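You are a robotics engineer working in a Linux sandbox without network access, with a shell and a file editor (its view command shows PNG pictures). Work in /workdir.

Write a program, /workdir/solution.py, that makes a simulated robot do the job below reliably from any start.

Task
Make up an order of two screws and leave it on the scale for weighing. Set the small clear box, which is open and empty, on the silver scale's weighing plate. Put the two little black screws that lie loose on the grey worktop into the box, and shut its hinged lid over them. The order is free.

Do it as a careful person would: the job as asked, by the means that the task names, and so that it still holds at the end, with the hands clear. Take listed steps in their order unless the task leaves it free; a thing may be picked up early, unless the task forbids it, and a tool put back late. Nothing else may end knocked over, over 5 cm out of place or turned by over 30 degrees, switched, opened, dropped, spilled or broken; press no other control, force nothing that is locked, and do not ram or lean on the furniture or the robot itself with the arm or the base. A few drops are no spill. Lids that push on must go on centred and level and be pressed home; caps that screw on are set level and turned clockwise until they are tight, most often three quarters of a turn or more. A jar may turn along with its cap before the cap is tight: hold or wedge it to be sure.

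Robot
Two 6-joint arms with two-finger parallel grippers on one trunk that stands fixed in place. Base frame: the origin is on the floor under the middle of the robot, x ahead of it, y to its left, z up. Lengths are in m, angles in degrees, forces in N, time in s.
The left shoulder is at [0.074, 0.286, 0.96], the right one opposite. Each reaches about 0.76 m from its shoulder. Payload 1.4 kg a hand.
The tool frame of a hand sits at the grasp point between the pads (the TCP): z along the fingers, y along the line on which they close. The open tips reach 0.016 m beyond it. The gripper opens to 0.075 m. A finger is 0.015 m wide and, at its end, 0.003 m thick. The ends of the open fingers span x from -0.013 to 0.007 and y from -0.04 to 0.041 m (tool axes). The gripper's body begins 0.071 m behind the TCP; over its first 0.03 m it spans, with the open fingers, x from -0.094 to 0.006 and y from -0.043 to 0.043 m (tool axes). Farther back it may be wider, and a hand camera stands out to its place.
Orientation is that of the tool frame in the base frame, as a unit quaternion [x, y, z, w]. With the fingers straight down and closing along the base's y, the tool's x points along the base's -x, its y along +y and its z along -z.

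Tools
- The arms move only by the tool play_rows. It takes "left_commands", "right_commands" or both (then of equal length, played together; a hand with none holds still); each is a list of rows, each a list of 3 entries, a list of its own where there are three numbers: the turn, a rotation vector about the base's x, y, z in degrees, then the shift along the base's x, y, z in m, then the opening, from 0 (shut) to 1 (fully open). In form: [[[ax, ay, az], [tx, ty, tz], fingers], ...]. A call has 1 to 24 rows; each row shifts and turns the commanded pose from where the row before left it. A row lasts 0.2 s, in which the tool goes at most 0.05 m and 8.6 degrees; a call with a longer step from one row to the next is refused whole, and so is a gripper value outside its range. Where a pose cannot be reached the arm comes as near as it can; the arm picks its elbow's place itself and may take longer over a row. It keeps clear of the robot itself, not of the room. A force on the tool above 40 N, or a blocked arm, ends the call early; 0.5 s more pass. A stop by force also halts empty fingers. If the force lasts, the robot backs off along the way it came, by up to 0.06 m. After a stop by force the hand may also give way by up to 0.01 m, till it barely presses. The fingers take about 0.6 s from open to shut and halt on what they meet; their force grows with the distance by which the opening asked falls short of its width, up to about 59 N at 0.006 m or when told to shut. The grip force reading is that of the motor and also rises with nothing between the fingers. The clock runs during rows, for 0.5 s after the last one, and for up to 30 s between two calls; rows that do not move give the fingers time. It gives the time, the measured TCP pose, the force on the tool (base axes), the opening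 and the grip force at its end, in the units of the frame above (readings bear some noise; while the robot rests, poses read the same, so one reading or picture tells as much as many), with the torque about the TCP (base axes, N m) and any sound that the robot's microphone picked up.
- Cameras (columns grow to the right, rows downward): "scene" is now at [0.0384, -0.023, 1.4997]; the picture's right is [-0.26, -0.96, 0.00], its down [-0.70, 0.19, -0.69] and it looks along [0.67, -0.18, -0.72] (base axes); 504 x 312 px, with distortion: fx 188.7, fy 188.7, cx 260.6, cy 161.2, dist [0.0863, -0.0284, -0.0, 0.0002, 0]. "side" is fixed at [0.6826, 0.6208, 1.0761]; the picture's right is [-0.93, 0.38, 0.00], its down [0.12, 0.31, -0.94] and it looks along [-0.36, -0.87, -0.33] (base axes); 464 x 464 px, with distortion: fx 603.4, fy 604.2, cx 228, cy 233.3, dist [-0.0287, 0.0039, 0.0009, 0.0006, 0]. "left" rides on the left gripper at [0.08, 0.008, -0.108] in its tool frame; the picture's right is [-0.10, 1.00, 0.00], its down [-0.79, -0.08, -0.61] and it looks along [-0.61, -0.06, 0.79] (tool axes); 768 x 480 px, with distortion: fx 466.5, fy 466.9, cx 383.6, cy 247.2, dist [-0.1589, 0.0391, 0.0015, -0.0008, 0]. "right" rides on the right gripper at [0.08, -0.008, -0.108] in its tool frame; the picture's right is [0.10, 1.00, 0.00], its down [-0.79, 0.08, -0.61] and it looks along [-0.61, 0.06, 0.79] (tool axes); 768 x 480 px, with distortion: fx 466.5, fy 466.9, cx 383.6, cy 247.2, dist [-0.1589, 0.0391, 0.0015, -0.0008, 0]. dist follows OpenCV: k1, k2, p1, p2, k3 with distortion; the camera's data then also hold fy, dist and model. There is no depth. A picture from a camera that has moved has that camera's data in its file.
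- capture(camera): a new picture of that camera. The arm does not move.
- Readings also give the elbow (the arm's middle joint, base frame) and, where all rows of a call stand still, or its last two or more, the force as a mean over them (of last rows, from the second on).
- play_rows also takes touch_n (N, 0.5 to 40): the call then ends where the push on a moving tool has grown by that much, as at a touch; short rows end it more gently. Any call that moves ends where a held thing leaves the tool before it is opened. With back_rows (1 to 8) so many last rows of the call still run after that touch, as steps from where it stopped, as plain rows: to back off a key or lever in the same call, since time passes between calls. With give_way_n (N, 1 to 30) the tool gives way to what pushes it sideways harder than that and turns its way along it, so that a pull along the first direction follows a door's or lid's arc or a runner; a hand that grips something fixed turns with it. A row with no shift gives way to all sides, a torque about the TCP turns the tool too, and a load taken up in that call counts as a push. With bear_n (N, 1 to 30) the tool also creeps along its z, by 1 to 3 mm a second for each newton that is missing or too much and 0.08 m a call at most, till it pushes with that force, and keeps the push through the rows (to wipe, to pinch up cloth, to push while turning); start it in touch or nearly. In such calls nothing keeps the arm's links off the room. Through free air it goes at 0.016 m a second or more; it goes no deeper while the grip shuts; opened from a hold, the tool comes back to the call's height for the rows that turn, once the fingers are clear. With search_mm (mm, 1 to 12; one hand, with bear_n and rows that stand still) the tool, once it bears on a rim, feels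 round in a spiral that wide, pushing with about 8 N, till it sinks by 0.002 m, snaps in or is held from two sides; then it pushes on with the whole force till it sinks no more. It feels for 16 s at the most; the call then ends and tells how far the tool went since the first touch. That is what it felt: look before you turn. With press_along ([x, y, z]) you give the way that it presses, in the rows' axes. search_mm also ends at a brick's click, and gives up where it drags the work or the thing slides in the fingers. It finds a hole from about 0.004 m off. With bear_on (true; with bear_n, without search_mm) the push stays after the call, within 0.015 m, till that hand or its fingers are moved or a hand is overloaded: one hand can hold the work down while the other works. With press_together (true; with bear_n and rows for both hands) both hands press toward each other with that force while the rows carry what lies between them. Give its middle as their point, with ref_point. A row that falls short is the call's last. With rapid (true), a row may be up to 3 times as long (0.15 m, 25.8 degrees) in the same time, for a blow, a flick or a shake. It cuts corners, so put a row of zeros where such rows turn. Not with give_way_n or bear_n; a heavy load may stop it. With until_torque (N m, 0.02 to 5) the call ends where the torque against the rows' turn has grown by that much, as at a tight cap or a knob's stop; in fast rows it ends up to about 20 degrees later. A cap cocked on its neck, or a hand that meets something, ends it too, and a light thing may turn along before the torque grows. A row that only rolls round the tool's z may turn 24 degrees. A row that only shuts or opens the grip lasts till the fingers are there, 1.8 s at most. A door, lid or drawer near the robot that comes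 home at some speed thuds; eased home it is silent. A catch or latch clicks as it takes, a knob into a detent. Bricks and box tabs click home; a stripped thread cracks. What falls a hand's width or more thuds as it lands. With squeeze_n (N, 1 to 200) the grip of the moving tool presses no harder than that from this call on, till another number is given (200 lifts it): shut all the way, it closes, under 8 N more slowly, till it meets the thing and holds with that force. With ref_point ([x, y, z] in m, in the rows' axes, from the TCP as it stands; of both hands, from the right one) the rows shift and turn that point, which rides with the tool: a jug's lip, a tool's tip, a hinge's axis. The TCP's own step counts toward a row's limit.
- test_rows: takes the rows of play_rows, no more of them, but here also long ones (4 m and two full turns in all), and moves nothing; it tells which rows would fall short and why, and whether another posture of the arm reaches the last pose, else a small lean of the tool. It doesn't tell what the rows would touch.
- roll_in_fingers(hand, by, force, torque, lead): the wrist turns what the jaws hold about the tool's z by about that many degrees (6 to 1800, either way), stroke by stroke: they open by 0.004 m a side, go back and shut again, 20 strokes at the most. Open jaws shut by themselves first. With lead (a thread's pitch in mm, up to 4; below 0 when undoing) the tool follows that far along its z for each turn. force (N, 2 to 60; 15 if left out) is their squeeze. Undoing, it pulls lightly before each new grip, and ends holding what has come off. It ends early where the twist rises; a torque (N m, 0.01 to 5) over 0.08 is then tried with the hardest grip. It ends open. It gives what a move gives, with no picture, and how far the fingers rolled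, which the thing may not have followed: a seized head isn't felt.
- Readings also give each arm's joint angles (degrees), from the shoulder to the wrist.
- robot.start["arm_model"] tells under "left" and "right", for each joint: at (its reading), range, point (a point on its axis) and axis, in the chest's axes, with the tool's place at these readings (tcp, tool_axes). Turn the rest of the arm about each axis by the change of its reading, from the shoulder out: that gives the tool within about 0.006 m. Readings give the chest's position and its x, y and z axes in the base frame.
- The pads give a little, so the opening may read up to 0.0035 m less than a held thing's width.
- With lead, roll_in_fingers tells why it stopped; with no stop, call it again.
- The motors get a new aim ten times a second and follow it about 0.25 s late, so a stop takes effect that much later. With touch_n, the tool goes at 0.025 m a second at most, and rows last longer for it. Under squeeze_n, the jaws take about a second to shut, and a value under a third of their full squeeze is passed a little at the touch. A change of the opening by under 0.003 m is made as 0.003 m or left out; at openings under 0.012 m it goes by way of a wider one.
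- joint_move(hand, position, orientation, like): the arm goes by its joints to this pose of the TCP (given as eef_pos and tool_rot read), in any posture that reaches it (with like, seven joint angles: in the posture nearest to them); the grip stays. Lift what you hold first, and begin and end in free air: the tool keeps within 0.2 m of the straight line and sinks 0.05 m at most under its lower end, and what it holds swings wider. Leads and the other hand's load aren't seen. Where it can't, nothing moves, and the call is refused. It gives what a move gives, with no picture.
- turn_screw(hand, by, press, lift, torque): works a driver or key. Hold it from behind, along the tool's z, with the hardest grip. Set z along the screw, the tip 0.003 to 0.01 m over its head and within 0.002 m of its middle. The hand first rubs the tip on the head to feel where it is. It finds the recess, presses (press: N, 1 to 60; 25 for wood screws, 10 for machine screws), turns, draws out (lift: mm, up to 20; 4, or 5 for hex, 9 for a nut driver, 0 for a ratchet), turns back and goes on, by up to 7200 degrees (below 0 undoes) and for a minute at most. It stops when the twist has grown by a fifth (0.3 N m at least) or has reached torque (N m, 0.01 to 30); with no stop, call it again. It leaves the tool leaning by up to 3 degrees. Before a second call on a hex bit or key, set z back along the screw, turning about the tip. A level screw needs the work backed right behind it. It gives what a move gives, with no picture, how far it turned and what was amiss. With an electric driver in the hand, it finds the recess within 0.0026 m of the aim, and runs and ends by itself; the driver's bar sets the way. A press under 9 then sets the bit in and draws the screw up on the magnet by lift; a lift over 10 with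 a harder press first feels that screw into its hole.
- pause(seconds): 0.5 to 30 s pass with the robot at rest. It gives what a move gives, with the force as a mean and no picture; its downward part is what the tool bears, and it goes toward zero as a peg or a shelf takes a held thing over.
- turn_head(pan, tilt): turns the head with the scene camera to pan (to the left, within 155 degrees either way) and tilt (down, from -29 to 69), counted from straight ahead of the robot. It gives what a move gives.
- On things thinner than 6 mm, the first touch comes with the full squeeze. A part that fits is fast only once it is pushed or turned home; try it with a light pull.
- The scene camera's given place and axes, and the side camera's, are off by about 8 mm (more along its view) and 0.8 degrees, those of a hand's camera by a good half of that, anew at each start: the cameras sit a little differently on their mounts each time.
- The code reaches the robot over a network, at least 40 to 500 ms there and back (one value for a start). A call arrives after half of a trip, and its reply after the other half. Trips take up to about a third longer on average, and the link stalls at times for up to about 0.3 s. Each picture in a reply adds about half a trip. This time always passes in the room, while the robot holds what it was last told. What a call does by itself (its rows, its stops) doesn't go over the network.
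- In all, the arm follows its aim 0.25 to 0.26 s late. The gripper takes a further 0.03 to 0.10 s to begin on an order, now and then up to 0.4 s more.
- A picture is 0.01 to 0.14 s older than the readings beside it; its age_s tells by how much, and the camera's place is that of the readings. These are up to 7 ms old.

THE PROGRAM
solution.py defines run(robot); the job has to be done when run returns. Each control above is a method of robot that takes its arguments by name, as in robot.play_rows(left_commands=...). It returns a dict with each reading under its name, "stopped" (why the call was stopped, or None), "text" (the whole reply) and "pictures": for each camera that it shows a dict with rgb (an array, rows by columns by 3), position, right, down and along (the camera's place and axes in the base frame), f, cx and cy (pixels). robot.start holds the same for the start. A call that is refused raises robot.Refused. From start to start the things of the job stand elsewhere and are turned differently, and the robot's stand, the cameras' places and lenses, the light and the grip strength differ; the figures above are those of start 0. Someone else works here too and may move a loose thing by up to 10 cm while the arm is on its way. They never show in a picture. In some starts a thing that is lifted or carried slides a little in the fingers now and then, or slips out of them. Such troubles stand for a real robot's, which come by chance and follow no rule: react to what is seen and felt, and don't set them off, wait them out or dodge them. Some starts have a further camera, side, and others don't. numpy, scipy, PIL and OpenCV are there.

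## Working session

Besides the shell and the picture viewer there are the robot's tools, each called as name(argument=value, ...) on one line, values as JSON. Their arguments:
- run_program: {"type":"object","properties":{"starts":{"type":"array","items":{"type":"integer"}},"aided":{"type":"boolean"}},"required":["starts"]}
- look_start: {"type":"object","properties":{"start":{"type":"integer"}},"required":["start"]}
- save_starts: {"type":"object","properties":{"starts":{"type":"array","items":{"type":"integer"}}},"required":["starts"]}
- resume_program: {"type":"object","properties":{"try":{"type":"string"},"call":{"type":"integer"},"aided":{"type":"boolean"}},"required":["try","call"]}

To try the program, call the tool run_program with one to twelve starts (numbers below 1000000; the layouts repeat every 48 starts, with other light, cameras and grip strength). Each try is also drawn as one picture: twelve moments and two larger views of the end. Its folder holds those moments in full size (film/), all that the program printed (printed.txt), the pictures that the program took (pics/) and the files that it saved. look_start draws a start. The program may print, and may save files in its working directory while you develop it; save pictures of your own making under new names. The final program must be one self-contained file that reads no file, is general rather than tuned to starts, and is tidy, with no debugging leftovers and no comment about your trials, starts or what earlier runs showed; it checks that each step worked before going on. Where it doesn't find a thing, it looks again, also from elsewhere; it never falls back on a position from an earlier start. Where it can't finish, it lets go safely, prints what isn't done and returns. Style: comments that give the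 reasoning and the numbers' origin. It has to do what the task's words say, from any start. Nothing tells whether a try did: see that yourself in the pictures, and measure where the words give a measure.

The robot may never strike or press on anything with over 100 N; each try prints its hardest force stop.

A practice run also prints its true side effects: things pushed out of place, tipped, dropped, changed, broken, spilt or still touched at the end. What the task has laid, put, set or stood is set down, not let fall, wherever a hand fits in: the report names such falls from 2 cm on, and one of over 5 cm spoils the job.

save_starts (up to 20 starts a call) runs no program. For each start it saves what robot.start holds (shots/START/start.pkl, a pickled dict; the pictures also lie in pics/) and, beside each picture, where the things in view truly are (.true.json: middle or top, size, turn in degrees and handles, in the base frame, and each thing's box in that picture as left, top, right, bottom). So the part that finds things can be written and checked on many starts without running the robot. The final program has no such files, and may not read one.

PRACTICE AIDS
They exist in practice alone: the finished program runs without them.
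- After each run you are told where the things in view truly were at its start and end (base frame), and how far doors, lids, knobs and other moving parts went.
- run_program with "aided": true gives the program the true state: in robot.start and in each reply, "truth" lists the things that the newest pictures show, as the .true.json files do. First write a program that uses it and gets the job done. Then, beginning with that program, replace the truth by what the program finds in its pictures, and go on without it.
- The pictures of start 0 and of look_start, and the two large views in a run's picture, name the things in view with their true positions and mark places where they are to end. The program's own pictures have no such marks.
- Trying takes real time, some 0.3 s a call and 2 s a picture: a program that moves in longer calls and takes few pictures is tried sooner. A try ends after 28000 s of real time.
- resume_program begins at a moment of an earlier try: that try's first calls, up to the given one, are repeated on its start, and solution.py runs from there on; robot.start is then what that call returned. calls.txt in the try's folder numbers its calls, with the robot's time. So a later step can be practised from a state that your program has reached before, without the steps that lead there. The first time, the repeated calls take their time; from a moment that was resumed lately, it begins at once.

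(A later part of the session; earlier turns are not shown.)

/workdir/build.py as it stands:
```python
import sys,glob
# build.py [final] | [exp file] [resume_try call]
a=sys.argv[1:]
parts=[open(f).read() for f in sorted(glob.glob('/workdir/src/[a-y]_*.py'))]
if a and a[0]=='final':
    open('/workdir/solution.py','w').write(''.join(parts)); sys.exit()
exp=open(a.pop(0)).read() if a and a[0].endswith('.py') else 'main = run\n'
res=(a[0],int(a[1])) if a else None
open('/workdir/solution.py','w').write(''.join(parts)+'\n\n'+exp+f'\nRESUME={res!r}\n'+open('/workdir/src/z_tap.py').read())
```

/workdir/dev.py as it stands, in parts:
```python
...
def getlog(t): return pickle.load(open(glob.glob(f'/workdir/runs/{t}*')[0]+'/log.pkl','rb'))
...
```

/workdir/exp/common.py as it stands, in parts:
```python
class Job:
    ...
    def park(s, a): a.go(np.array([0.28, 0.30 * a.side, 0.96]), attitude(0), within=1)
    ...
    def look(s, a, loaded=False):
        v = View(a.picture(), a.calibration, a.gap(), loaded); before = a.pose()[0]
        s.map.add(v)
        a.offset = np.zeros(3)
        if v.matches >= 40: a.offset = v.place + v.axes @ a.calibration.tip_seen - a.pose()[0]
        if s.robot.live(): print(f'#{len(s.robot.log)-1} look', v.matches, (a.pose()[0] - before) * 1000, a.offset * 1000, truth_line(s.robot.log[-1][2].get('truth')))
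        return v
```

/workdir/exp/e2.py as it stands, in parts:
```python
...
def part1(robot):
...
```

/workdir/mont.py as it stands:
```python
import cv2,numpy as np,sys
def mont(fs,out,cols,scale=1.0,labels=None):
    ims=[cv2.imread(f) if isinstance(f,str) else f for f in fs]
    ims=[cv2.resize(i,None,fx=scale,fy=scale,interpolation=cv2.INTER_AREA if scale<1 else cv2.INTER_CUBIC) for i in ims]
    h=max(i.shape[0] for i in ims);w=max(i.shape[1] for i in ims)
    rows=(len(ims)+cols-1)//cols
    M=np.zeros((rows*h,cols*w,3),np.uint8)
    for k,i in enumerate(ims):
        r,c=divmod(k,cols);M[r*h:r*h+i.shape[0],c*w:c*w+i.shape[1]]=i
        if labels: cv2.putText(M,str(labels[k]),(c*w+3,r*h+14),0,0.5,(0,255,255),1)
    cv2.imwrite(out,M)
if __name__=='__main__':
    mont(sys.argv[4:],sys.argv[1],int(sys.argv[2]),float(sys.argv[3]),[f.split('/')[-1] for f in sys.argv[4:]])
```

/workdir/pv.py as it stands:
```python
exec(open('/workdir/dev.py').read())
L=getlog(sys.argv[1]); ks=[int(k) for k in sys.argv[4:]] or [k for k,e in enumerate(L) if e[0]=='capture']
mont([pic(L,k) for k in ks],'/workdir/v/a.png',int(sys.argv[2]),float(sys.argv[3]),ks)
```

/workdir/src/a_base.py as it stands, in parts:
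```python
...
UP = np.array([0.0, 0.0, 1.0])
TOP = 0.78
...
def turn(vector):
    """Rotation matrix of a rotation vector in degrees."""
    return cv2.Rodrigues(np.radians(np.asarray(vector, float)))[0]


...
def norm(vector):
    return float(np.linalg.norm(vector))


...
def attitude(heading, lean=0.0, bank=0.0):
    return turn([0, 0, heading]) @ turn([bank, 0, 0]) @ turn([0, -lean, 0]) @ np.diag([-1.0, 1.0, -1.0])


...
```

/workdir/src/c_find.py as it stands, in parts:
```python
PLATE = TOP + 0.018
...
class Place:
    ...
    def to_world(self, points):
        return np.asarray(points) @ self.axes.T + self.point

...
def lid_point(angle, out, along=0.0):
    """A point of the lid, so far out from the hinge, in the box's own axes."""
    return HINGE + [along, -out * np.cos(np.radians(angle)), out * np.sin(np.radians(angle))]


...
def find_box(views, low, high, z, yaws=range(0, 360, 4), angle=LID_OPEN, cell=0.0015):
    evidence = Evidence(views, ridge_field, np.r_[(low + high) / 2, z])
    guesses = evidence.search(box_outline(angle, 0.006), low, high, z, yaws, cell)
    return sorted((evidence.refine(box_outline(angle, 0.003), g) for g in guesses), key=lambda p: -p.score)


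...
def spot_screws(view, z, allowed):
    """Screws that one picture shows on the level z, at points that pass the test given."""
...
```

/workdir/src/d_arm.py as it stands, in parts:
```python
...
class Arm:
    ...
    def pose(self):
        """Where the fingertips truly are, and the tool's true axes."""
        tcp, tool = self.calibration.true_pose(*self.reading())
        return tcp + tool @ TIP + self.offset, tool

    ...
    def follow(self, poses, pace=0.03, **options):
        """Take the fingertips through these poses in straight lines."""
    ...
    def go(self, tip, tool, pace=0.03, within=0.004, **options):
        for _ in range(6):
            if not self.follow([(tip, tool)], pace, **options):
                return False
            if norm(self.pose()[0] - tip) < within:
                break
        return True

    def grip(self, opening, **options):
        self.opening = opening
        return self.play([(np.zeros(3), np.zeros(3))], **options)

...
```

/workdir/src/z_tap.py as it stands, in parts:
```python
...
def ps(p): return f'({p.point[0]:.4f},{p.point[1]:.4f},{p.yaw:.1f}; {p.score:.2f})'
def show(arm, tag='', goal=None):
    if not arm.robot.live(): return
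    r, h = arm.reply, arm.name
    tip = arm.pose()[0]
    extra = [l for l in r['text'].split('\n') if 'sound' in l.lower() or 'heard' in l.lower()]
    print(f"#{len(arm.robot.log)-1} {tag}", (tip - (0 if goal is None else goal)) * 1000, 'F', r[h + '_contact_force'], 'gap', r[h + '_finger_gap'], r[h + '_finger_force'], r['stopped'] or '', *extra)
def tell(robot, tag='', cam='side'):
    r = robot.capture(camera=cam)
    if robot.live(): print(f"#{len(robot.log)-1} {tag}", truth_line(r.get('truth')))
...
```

View /workdir/v/a.png

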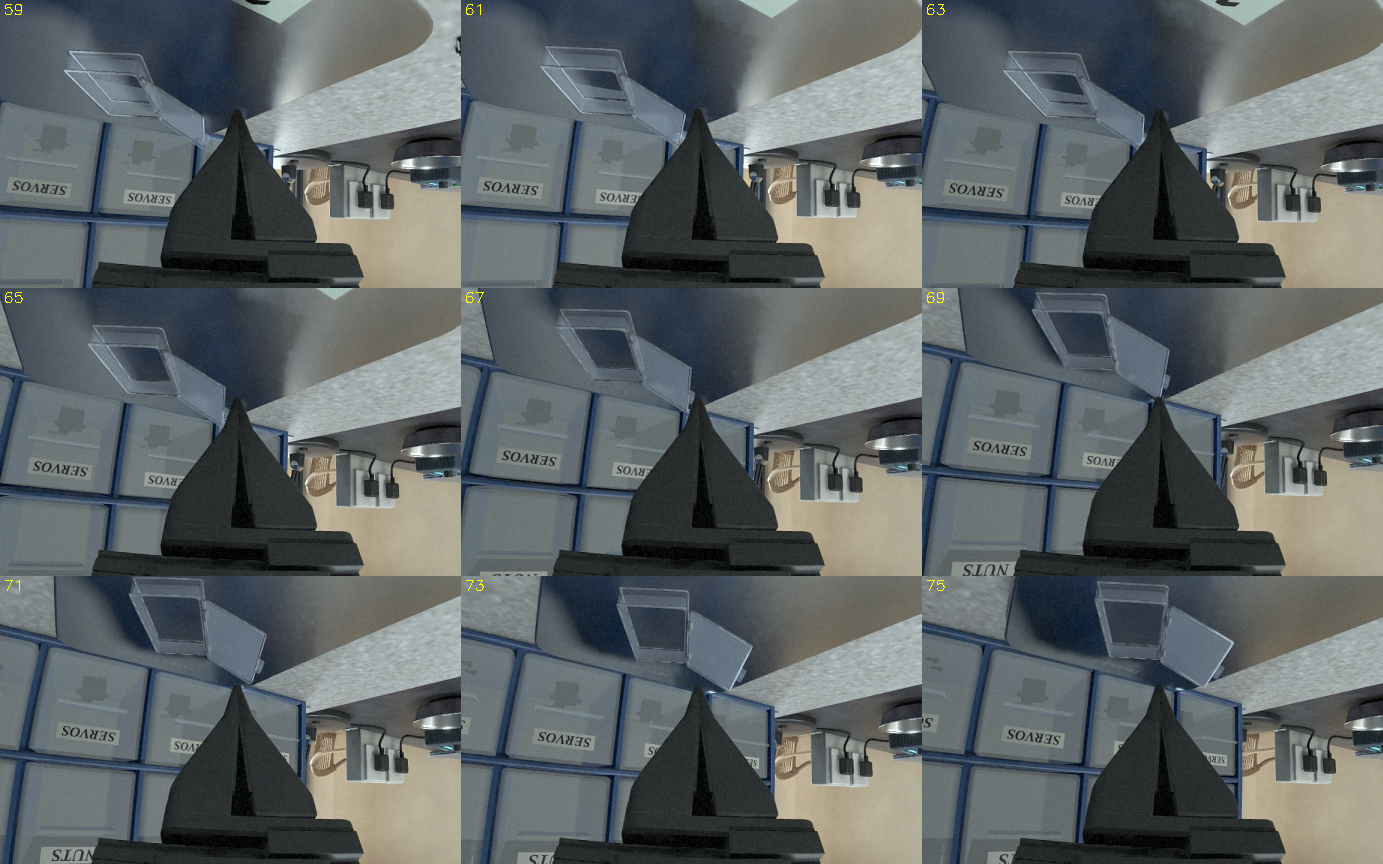

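```bash
cd /workdir; cat > exp/e4.py <<'EOF'
exec(open('/workdir/exp/e2.py').read())
def fold_pose(b, phi, h=0.022, lean=32, extra=0.0):
    a = np.array([0, -0.017, 0.005]); c = lid_point(phi, 0.036) - a
    bank = np.degrees(np.arctan2(c[2], c[1]) - np.arcsin(h / norm(c))); gap = np.sqrt(c @ c - h * h)
    tool = attitude(b.yaw, lean, bank)
    return b.to_world(a + [-0.002, 0, 0]) + tool[:, 1] * gap / 2, tool, gap
def main(robot):
    j = part1(robot); a = j.arms['right']; b = j.placed
    tip, tool, gap = fold_pose(b, 150); a.opening = 0.075
    a.go(tip + 0.035 * UP, tool, within=0.003); v = j.look(a)
    b = find_box([v], b.point[:2] - 0.01, b.point[:2] + 0.01, PLATE)[0]; print(ps(b))
    tip, tool, gap = fold_pose(b, 150)
    a.go(tip + 0.026 * UP, tool, within=0.0015); show(a, 'over', tip)
    a.go(tip + 0.012 * UP, tool, within=0.002); a.go(tip, tool, within=0.0015); show(a, 'down', tip); j.look(a)
    for phi in (150, 135, 120, 105, 90, 75, 60):
        tip, tool, gap = fold_pose(b, phi); a.opening = gap - 0.001
        a.follow([(tip, tool)], pace=0.004); show(a, f'{phi} {gap*1000:.1f}', tip); tell(robot, cam='right')
    a.grip(a.opening + 0.015); tell(robot, cam='right')
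    a.go(tip + 0.05 * UP, tool, within=1); j.look(a)
EOF
python3 build.py exp/e4.py 008_start8 54
```

```text
(no output)
```

resume_program(try="008_start8", call=54, aided=true)

```text
start 8: the program ran to its end; ended at 101 s after 32 calls; force stops 0; side effects: none; picture: runs/011_start8/film.png
truly, at the start (base frame, m): clear screw box middle [0.55, -0.114, 0.785], turned -5.0 degrees; kitchen scale pan top [0.574, 0.01, 0.798], turned -90.0 degrees; motor screw middle [0.447, -0.112, 0.783], turned 153.0 degrees; screw box top [0.55, -0.114, 0.784], turned -5.0 degrees; motor screw middle [0.452, 0.131, 0.783], turned -107.0 degrees; screw box lid middle [0.553, -0.082, 0.8], turned to 150.0 degrees (shut 0.0, open 150.0); kitchen scale tare button middle [0.47, -0.045, 0.799], slid to -0.0 (shut 0.0, open 0.002); kitchen scale middle [0.556, 0.01, 0.789], turned -90.0 degrees; top drawer middle [0.561, 0.01, 0.668], slid to 0.0 (shut 0.0, open 0.365)
truly, at the end (base frame, m): clear screw box middle [0.563, 0.012, 0.803], turned 23.0 degrees; kitchen scale pan top [0.574, 0.01, 0.798], turned -90.0 degrees; motor screw middle [0.447, -0.112, 0.783], turned 153.0 degrees; screw box top [0.563, 0.012, 0.802], turned 23.0 degrees; motor screw middle [0.452, 0.131, 0.783], turned -107.0 degrees; screw box lid middle [0.561, 0.016, 0.821], turned to 39.2 degrees (shut 0.0, open 150.0); kitchen scale middle [0.556, 0.01, 0.789], turned -90.0 degrees; kitchen scale tare button middle [0.47, -0.045, 0.799], slid to -0.0 (shut 0.0, open 0.002); top drawer middle [0.561, 0.01, 0.668], slid to 0.0 (shut 0.0, open 0.365); small servo middle [0.747, -0.041, 0.806], turned -80.0 degrees; small servo middle [0.747, 0.056, 0.806], turned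 -80.0 degrees; bottom third parts cabinet drawer middle [0.765, -0.039, 0.82], slid to 0.0 (shut 0.0, open 0.125); bottom second parts cabinet drawer middle [0.765, 0.058, 0.82], slid to 0.0 (shut 0.0, open 0.125); middle third parts cabinet drawer middle [0.765, -0.039, 0.917], slid to 0.0 (shut 0.0, open 0.125); middle second parts cabinet drawer middle [0.765, 0.058, 0.917], slid to 0.0 (shut 0.0, open 0.125); motor screw middle [0.738, -0.136, 0.795], turned -70.0 degrees
truly, parts that move: screw box lid turns from 0 (shut) to 150 (open) degrees: 150 at the start, 39.2 to 150 on the way, 39.2 at the end; kitchen scale tare button slides from 0 (shut) to 2 (open) mm: -0 at the start, -0 to -0 on the way, -0 at the end; top drawer slides from 0 (shut) to 365 (open) mm: 0 at the start, 0 to 0 on the way, 0 at the end; bottom third parts cabinet drawer slides from 0 (shut) to 125 (open) mm: 0 at the start, 0 to 0 on the way, 0 at the end; middle third parts cabinet drawer slides from 0 (shut) to 125 (open) mm: 0 at the start, 0 to 0 on the way, 0 at the end; bottom second parts cabinet drawer slides from 0 (shut) to 125 (open) mm: 0 at the start, 0 to 0 on the way, 0 at the end; middle second parts cabinet drawer slides from 0 (shut) to 125 (open) mm: 0 at the start, 0 to 0 on the way, 0 at the end
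ox (0.5537,-0.1049,-3.3; 0.56)
#54 look 98 [ 0.3  0.4 -0.2] [-0.4 -1.7  0.4] box [0.567, 0.003, 0.803] y27.0 t0 | scr [0.447, -0.112, 0.783] y153.0 t0 | scr [0.452, 0.131, 0.783] y-107.0 t0 | lid 150.0
placed (0.5689,0.0139,28.1; 0.65) [0.6 0.  0.8]
#60 look 148 [-0.1  0.3 -1.4] [-0.5 -1.3 -0.8] box [0.566, 0.006, 0.803] y26.0 t0 | scr [0.447, -0.112, 0.783] y153.0 t0 | scr [0.452, 0.131, 0.783] y-107.0 t0 | lid 150.0
(0.5672,0.0165,27.0; 0.50)
#63 over [ 0.3  0.5 26.7] F [-6.7, -5.1, -0.5] gap 0.075 0.1 
#67 down [ 0.5  0.7 -1.1] F [0.4, 0.1, 1.7] gap 0.075 0.1 
#68 look 82 [0.1 0.5 0.8] [-0.5 -0.9  0. ] box [0.566, 0.006, 0.803] y26.0 t0 | scr [0.447, -0.112, 0.783] y153.0 t0 | scr [0.452, 0.131, 0.783] y-107.0 t0 | lid 150.0
#69 150 66.2 [ 1.1  0.5 -2.5] F [5.6, 3.0, 1.6] gap 0.0662 6.9 
#70  box [0.566, 0.005, 0.804] y26.0 t0 | scr [0.447, -0.112, 0.783] y153.0 t0 | scr [0.452, 0.131, 0.783] y-107.0 t0 | lid 147.1
#71 135 64.1 [-3.3  4.2 -3.1] F [-0.4, -0.2, -0.2] gap 0.0642 0.1 stopped in row 2 (right hand): the held thing left the tool; the commanded pose is now the measured one
#72  box [0.562, 0.015, 0.803] y24.0 t0 | scr [0.447, -0.112, 0.783] y153.0 t0 | scr [0.452, 0.131, 0.783] y-107.0 t0 | lid 95.5
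#73 120 60.6 [ 0.5 -0.1 -1.9] F [10.1, 6.0, -0.2] gap 0.0592 0.1 
#74  box [0.562, 0.015, 0.803] y24.0 t0 | scr [0.447, -0.112, 0.783] y153.0 t0 | scr [0.452, 0.131, 0.783] y-107.0 t0 | lid 95.5
#75 105 56.0 [-1.3 -0.2 -2.2] F [-4.6, -1.2, -0.5] gap 0.055 0.0 
#76  box [0.563, 0.011, 0.803] y24.0 t0 | scr [0.447, -0.112, 0.783] y153.0 t0 | scr [0.452, 0.131, 0.783] y-107.0 t0 | lid 94.1
#77 90 50.2 [-0.5 -0.2  6.7] F [-6.8, -2.1, 0.1] gap 0.0491 0.0 
#78  box [0.563, 0.012, 0.803] y23.0 t0 | scr [0.447, -0.112, 0.783] y153.0 t0 | scr [0.452, 0.131, 0.783] y-107.0 t0 | lid 48.8
#79 75 43.2 [0.2 1.3 2.2] F [-9.8, -3.1, 1.4] gap 0.0421 0.1 
#80  box [0.563, 0.012, 0.803] y23.0 t0 | scr [0.447, -0.112, 0.783] y153.0 t0 | scr [0.452, 0.131, 0.783] y-107.0 t0 | lid 48.8
#81 60 35.1 [ 2.5 -0.9  1.3] F [-4.6, -1.3, 1.2] gap 0.0341 0.0 
#82  box [0.563, 0.012, 0.803] y23.0 t0 | scr [0.447, -0.112, 0.783] y153.0 t0 | scr [0.452, 0.131, 0.783] y-107.0 t0 | lid 39.2
#84  box [0.563, 0.012, 0.803] y23.0 t0 | scr [0.447, -0.112, 0.783] y153.0 t0 | scr [0.452, 0.131, 0.783] y-107.0 t0 | lid 39.2
#86 look 180 [-1.8  0.2 -0.2] [-2.  -0.8 -0.4] box [0.563, 0.012, 0.803] y23.0 t0 | scr [0.447, -0.112, 0.783] y153.0 t0 | scr [0.452, 0.131, 0.783] y-107.0 t0 | lid 39.2
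```

```bash
cd /workdir; python3 pv.py 011 3 0.6 60 68 70 72 76 78 82 84 86
```

```text
(no output)
```

View /workdir/v/a.png

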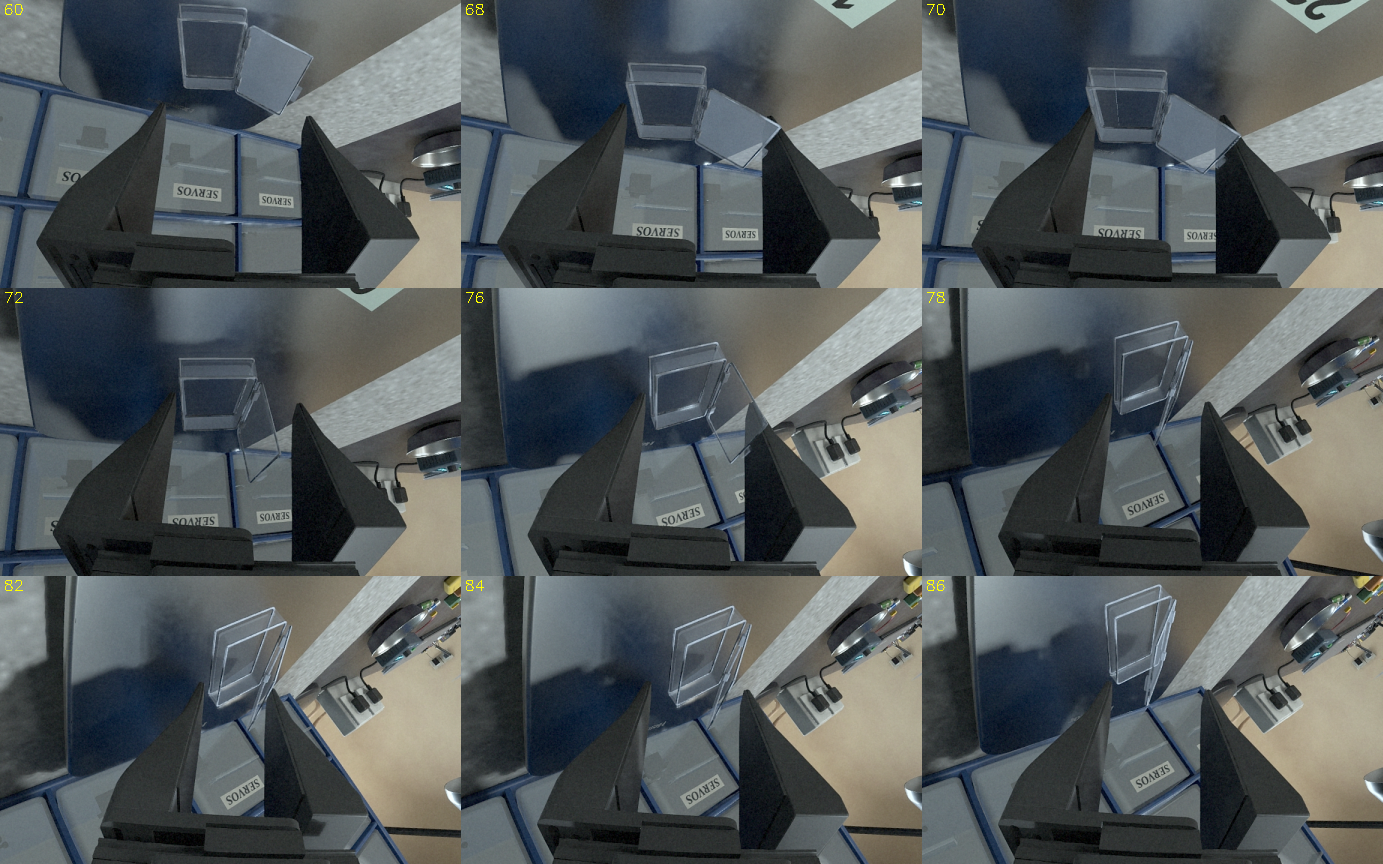

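```bash
cd /workdir; cat > exp/e5.py <<'EOF'
exec(open('/workdir/exp/e2.py').read())
def respot(j, v, s):
    f = spot_screws(v, TOP, lambda p: np.linalg.norm(p - s.point, axis=1) < 0.02)
    print([ps(x) for x in f]); return max(f, key=lambda x: x.score) if f else s
def screw_in(j, a, s, head, lean, head2, lean2, along):
    tool = attitude(head, lean); fwd = turn([0, 0, head])[:, 0]; a.opening = 0.022
    aim = lambda s: s.to_world([-0.002, 0, 0]) - fwd * {15: 0.004, 30: 0.0015, 40: 0.0005}[lean]
    a.go(aim(s) + 0.07 * UP, tool, within=1)
    a.go(aim(s) + 0.025 * UP - 0.005 * fwd, tool); s = respot(j, j.look(a), s)
    a.go(aim(s) + 0.008 * UP, tool, within=0.0012); show(a, 'over', aim(s))
    for k in range(2):
        a.follow([(aim(s) - 0.002 * UP, tool)], pace=0.005); show(a, 'down', aim(s))
    j.look(a)
    a.grip(0); show(a, 'shut', aim(s)); j.look(a)
    a.go(aim(s) + 0.035 * UP, tool, pace=0.01); show(a, 'up', aim(s)); j.look(a)
    b = j.placed; tool = attitude(head2, lean2); goal = b.to_world([along, 0, 0.006]) - 0.002 * turn([0, 0, head2])[:, 0]
    a.go(np.r_[a.pose()[0][:2], PLATE + 0.05], a.pose()[1], within=1)
    a.go(goal + 0.04 * UP, tool); v = j.look(a)
    j.placed = b = find_box([v], b.point[:2] - 0.01, b.point[:2] + 0.01, PLATE)[0]; print(ps(b)); goal = b.to_world([along, 0, 0.006]) - 0.002 * turn([0, 0, head2])[:, 0]
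    a.go(goal + 0.014 * UP, tool, within=0.0015); a.go(goal, tool, pace=0.005, within=0.002); show(a, 'in', goal); j.look(a)
    a.grip(0.011); show(a, 'open', goal)
    a.go(goal + 0.045 * UP, tool, pace=0.01); j.look(a)
def part2(robot):
    j = part1(robot); R, L = j.arms['right'], j.arms['left']
    R.go(np.array([0.45, -0.08, 0.87]), attitude(10, 25), within=1)
    screw_in(j, R, j.screws[0], -25, 15, 28, 35, 0.008)
    R.go(np.array([0.42, -0.15, 0.89]), attitude(10, 25), within=1); j.park(R)
    screw_in(j, L, j.screws[1], -50, 30, -28, 33, -0.008)
    L.go(np.array([0.42, 0.15, 0.89]), attitude(-10, 25), within=1); j.park(L)
    R.go(np.array([0.42, -0.15, 0.89]), attitude(10, 25), within=1)
    return j
main = part2
EOF
python3 build.py exp/e5.py 008_start8 54
```

```text
(no output)
```

resume_program(try="008_start8", call=54, aided=true)

```text
start 8: the program ran to its end; ended at 163 s after 75 calls; force stops 0; side effects: none; picture: runs/012_start8/film.png
truly, at the start (base frame, m): clear screw box middle [0.55, -0.114, 0.785], turned -5.0 degrees; kitchen scale pan top [0.574, 0.01, 0.798], turned -90.0 degrees; motor screw middle [0.447, -0.112, 0.783], turned 153.0 degrees; screw box top [0.55, -0.114, 0.784], turned -5.0 degrees; motor screw middle [0.452, 0.131, 0.783], turned -107.0 degrees; screw box lid middle [0.553, -0.082, 0.8], turned to 150.0 degrees (shut 0.0, open 150.0); kitchen scale tare button middle [0.47, -0.045, 0.799], slid to -0.0 (shut 0.0, open 0.002); kitchen scale middle [0.556, 0.01, 0.789], turned -90.0 degrees; top drawer middle [0.561, 0.01, 0.668], slid to 0.0 (shut 0.0, open 0.365)
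truly, at the end (base frame, m): clear screw box middle [0.564, 0.003, 0.803], turned 27.0 degrees; kitchen scale pan top [0.574, 0.01, 0.798], turned -90.0 degrees; motor screw middle [0.576, 0.011, 0.805], turned -152.0 degrees; screw box top [0.564, 0.003, 0.802], turned 27.0 degrees; screw box lid middle [0.549, 0.032, 0.818], turned to 150.0 degrees (shut 0.0, open 150.0); kitchen scale tare button middle [0.47, -0.045, 0.799], slid to -0.0 (shut 0.0, open 0.002); kitchen scale middle [0.556, 0.01, 0.789], turned -90.0 degrees; top drawer middle [0.561, 0.01, 0.668], slid to 0.0 (shut 0.0, open 0.365); sprung minus contact middle [0.418, 0.549, 0.776], slid to -0.0 (shut 0.0, open 0.005); motor screw middle [0.738, -0.136, 0.795], turned -70.0 degrees; middle right parts cabinet drawer middle [0.765, -0.136, 0.917], slid to 0.0 (shut 0.0, open 0.125); bench brush middle [0.3, 0.59, 0.764], turned -80.0 degrees; bottom right parts cabinet drawer middle [0.765, -0.136, 0.82], slid to 0.0 (shut 0.0, open 0.125); small servo middle [0.747, -0.041, 0.806], turned -80.0 degrees; top right parts cabinet drawer middle [0.765, -0.136, 1.015], slid to 0.0 (shut 0.0, open 0.125); middle third parts cabinet drawer middle [0.765, -0.039, 0.917], slid to 0.0 (shut 0.0, open 0.125)
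truly, parts that move: screw box lid turns from 0 (shut) to 150 (open) degrees: 150 at the start, 150 to 150 on the way, 150 at the end; kitchen scale tare button slides from 0 (shut) to 2 (open) mm: -0 at the start, -0 to -0 on the way, -0 at the end; top drawer slides from 0 (shut) to 365 (open) mm: 0 at the start, 0 to 0 on the way, 0 at the end; bottom third parts cabinet drawer slides from 0 (shut) to 125 (open) mm: 0 at the start, 0 to 0 on the way, 0 at the end; middle third parts cabinet drawer slides from 0 (shut) to 125 (open) mm: 0 at the start, 0 to 0 on the way, 0 at the end; bottom second parts cabinet drawer slides from 0 (shut) to 125 (open) mm: 0 at the start, 0 to 0 on the way, 0 at the end; middle second parts cabinet drawer slides from 0 (shut) to 125 (open) mm: 0 at the start, 0 to 0 on the way, 0 at the end; middle right parts cabinet drawer slides from 0 (shut) to 125 (open) mm: 0 at the start, 0 to 0 on the way, 0 at the end
0.783] y-107.0 t0 | lid 150.0
#72 up [ 1.1 -0.1 34.7] F [6.7, 3.5, -2.0] gap 0.0038 59.5 
#73 look 163 [-0.6  0.3 -0.6] [-1.8 -0.2  0.1] box [0.567, 0.003, 0.803] y27.0 t0 | scr [0.445, -0.11, 0.814] y152.0 t20 | scr [0.452, 0.131, 0.783] y-107.0 t0 | lid 150.0
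#80 look 87 [ 0.9 -1.4  0.2] [-0.9 -1.6  0.4] box [0.567, 0.003, 0.803] y27.0 t0 | scr [0.573, 0.005, 0.841] y-154.0 t27 | scr [0.452, 0.131, 0.783] y-107.0 t0 | lid 150.0
(0.5686,0.0137,28.1; 0.68)
#89 in [2.4 0.9 2. ] F [2.1, 0.6, 1.8] gap 0.0038 59.3 
#90 look 115 [0.1 0.6 0. ] [-0.8 -1.   0.3] box [0.569, 0.004, 0.803] y27.0 t0 | scr [0.574, 0.007, 0.806] y-153.0 t28 | scr [0.452, 0.131, 0.783] y-107.0 t0 | lid 150.0
#91 open [ 0.9  0.8 -0.1] F [-1.8, -1.4, 1.6] gap 0.0109 0.3 
#94 look 182 [ 0.2 -0.5  0.3] [-0.6 -1.5  0.7] box [0.564, 0.003, 0.803] y27.0 t0 | scr [0.569, 0.007, 0.805] y-152.0 t0 | scr [0.452, 0.131, 0.783] y-107.0 t0 | lid 150.0
#100 look 467 [-1.3  2.1 -1.4] [-1.8  1.3 -0.3] box [0.564, 0.003, 0.803] y27.0 t0 | scr [0.569, 0.007, 0.805] y-152.0 t0 | scr [0.452, 0.131, 0.783] y-107.0 t0 | lid 150.0
['(0.4500,0.1399,-110.0; 0.94)']
#106 over [-1.1  0.6  6.6] F [-2.9, 1.0, -1.8] gap 0.0222 0.0 
#107 down [ 2.6 -1.4  3.9] F [0.1, 0.5, 2.1] gap 0.0222 0.0 
#108 down [ 2.3 -0.9  1.1] F [1.0, 0.1, 3.8] gap 0.0222 0.1 
#109 look 398 [0.9 1.7 0.6] [-1.3  2.6  0.4] box [0.564, 0.003, 0.803] y27.0 t0 | scr [0.569, 0.007, 0.805] y-152.0 t0 | scr [0.452, 0.131, 0.783] y-107.0 t0 | lid 150.0
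#110 shut [2.3 0.  1.4] F [-1.1, 0.9, 3.1] gap 0.0098 58.7 
#111 look 400 [ 0.1 -0.3  0.2] [-1.5  2.1  0.6] box [0.564, 0.003, 0.803] y27.0 t0 | scr [0.569, 0.007, 0.805] y-152.0 t0 | scr [0.455, 0.133, 0.783] y-105.0 t11 | lid 150.0
#113 up [ 0.2  0.4 34.5] F [-1.1, 1.1, -2.4] gap 0.0098 58.8 
#114 look 497 [-0.3  0.3 -1.2] [-1.9  2.1 -0.2] box [0.564, 0.003, 0.803] y27.0 t0 | scr [0.569, 0.007, 0.805] y-152.0 t0 | scr [0.452, 0.134, 0.815] y-104.0 t12 | lid 150.0
#118 look 267 [ 1.1 -3.7 -0. ] [-1.4 -0.8  0.5] box [0.564, 0.003, 0.803] y27.0 t0 | scr [0.569, 0.007, 0.805] y-152.0 t0 | lid 150.0
(0.5658,0.0127,28.9; 0.47)
#121 in [ 0.6 -0.5  1.7] F [0.9, -0.3, 1.7] gap 0.0 41.2 
#122 look 129 [-0.1  0.7  0.1] [-1.7  0.1  0.7] box [0.564, 0.003, 0.803] y27.0 t0 | scr [0.569, 0.007, 0.805] y-152.0 t0 | lid 150.0
#123 open [ 1.2 -0.9 -0. ] F [-0.8, 0.7, 1.0] gap 0.011 0.1 
#126 look 275 [-0.5 -0.6 -1.4] [-2.2 -0.2 -0.5] box [0.564, 0.003, 0.803] y27.0 t0 | scr [0.576, 0.011, 0.805] y-152.0 t0 | lid 150.0
```

```bash
cd /workdir; sed -n 9,60p runs/012_start8/printed.txt | cut -c1-220
```

```text
#59 look 132 [-1.6  2.3  0.1] [-1.9  0.6  0.5] box [0.567, 0.003, 0.803] y27.0 t0 | scr [0.447, -0.112, 0.783] y153.0 t0 | scr [0.452, 0.131, 0.783] y-107.0 t0 | lid 150.0
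['(0.4500,-0.1049,155.0; 0.92)']
#65 over [1.2 0.5 8.8] F [-3.5, -2.0, -0.5] gap 0.0216 0.0 
#66 down [4.7 2.  4.1] F [0.5, 0.2, 2.2] gap 0.0216 0.1 
#67 down [3.5 1.4 2.4] F [0.0, 0.0, 2.6] gap 0.0216 0.1 
#68 look 110 [ 0.3 -0.2  0.3] [-1.6  0.5  0.8] box [0.567, 0.003, 0.803] y27.0 t0 | scr [0.447, -0.112, 0.783] y153.0 t0 | scr [0.452, 0.131, 0.783] y-107.0 t0 | lid 150.0
#69 shut [ 1.1 -1.7  2.7] F [-1.1, -0.7, 3.7] gap 0.0038 59.3 
#70 look 138 [ 0.4 -1.2 -0.1] [-1.2 -0.6  0.7] box [0.567, 0.003, 0.803] y27.0 t0 | scr [0.446, -0.113, 0.783] y152.0 t20 | scr [0.452, 0.131, 0.783] y-107.0 t0 | lid 150.0
#72 up [ 1.1 -0.1 34.7] F [6.7, 3.5, -2.0] gap 0.0038 59.5 
#73 look 163 [-0.6  0.3 -0.6] [-1.8 -0.2  0.1] box [0.567, 0.003, 0.803] y27.0 t0 | scr [0.445, -0.11, 0.814] y152.0 t20 | scr [0.452, 0.131, 0.783] y-107.0 t0 | lid 150.0
#80 look 87 [ 0.9 -1.4  0.2] [-0.9 -1.6  0.4] box [0.567, 0.003, 0.803] y27.0 t0 | scr [0.573, 0.005, 0.841] y-154.0 t27 | scr [0.452, 0.131, 0.783] y-107.0 t0 | lid 150.0
(0.5686,0.0137,28.1; 0.68)
#89 in [2.4 0.9 2. ] F [2.1, 0.6, 1.8] gap 0.0038 59.3 
#90 look 115 [0.1 0.6 0. ] [-0.8 -1.   0.3] box [0.569, 0.004, 0.803] y27.0 t0 | scr [0.574, 0.007, 0.806] y-153.0 t28 | scr [0.452, 0.131, 0.783] y-107.0 t0 | lid 150.0
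#91 open [ 0.9  0.8 -0.1] F [-1.8, -1.4, 1.6] gap 0.0109 0.3 
#94 look 182 [ 0.2 -0.5  0.3] [-0.6 -1.5  0.7] box [0.564, 0.003, 0.803] y27.0 t0 | scr [0.569, 0.007, 0.805] y-152.0 t0 | scr [0.452, 0.131, 0.783] y-107.0 t0 | lid 150.0
#100 look 467 [-1.3  2.1 -1.4] [-1.8  1.3 -0.3] box [0.564, 0.003, 0.803] y27.0 t0 | scr [0.569, 0.007, 0.805] y-152.0 t0 | scr [0.452, 0.131, 0.783] y-107.0 t0 | lid 150.0
['(0.4500,0.1399,-110.0; 0.94)']
#106 over [-1.1  0.6  6.6] F [-2.9, 1.0, -1.8] gap 0.0222 0.0 
#107 down [ 2.6 -1.4  3.9] F [0.1, 0.5, 2.1] gap 0.0222 0.0 
#108 down [ 2.3 -0.9  1.1] F [1.0, 0.1, 3.8] gap 0.0222 0.1 
#109 look 398 [0.9 1.7 0.6] [-1.3  2.6  0.4] box [0.564, 0.003, 0.803] y27.0 t0 | scr [0.569, 0.007, 0.805] y-152.0 t0 | scr [0.452, 0.131, 0.783] y-107.0 t0 | lid 150.0
#110 shut [2.3 0.  1.4] F [-1.1, 0.9, 3.1] gap 0.0098 58.7 
#111 look 400 [ 0.1 -0.3  0.2] [-1.5  2.1  0.6] box [0.564, 0.003, 0.803] y27.0 t0 | scr [0.569, 0.007, 0.805] y-152.0 t0 | scr [0.455, 0.133, 0.783] y-105.0 t11 | lid 150.0
#113 up [ 0.2  0.4 34.5] F [-1.1, 1.1, -2.4] gap 0.0098 58.8 
#114 look 497 [-0.3  0.3 -1.2] [-1.9  2.1 -0.2] box [0.564, 0.003, 0.803] y27.0 t0 | scr [0.569, 0.007, 0.805] y-152.0 t0 | scr [0.452, 0.134, 0.815] y-104.0 t12 | lid 150.0
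#118 look 267 [ 1.1 -3.7 -0. ] [-1.4 -0.8  0.5] box [0.564, 0.003, 0.803] y27.0 t0 | scr [0.569, 0.007, 0.805] y-152.0 t0 | lid 150.0
(0.5658,0.0127,28.9; 0.47)
#121 in [ 0.6 -0.5  1.7] F [0.9, -0.3, 1.7] gap 0.0 41.2 
#122 look 129 [-0.1  0.7  0.1] [-1.7  0.1  0.7] box [0.564, 0.003, 0.803] y27.0 t0 | scr [0.569, 0.007, 0.805] y-152.0 t0 | lid 150.0
#123 open [ 1.2 -0.9 -0. ] F [-0.8, 0.7, 1.0] gap 0.011 0.1 
#126 look 275 [-0.5 -0.6 -1.4] [-2.2 -0.2 -0.5] box [0.564, 0.003, 0.803] y27.0 t0 | scr [0.576, 0.011, 0.805] y-152.0 t0 | lid 150.0
```

```bash
cd /workdir; python3 - <<'EOF'
exec(open('dev.py').read())
L=getlog('012')
for k in range(112,119):
    n,kw,r=L[k]
    if n=='play_rows':
        print(k,len(kw['left_commands']),kw['left_commands'][0],r['time_s'],r['left_finger_gap'],r['stopped'],[l for l in r['text'].split('\n') if not l.startswith(('left','right','chest','head','time'))],[x for x in r if not x.startswith(('left','right','chest','head','time'))])
EOF
python3 pv.py 012 3 0.6 68 70 73 90 94 109 111 118 126
```

```text
112 4 [[0.09664256322740603, 0.03568709476224028, -0.03223227424968022], [-0.0006260100560551707, 6.348331278851344e-05, 0.008284370661441387], 0.0] 139.6 0.0098 None [] ['stopped', 'text', 'truth', 'pictures']
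113 2 [[-0.18973588520976095, -0.7313061459092545, -0.06640529695444297], [0.003497979887889663, -0.001423033374422969, 0.007068741322882766], 0.0] 140.7 0.0098 None [] ['stopped', 'text', 'truth', 'pictures']
115 2 [[0.00803269537367552, 0.02317494471155865, -0.0017074320612838793], [-5.69664624365529e-05, 1.746772830311938e-05, 0.017217604114006857], 0.0] 142.8 0.0 stopped in row 1 (left hand): the held thing left the tool; the commanded pose is now the measured one ['stopped in row 1 (left hand): the held thing left the tool; the commanded pose is now the measured one'] ['stopped', 'text', 'stopped in row 1 (left hand)', 'truth', 'pictures']
116 6 [[-0.5682362337518487, -0.41047504427057485, 3.6949168085233453], [0.017377441094279255, -0.02302333922367973, 0.004944517916112908], 0.0] 144.7 0.0 None [] ['stopped', 'text', 'truth', 'pictures']
117 1 [[0.3115924480872211, 0.5319551098442661, 0.2654306443453502], [-0.000235353434324459, -0.0005400353420783911, -0.004932892503322517], 0.0] 145.7 0.0 None [] ['stopped', 'text', 'truth', 'pictures']
```

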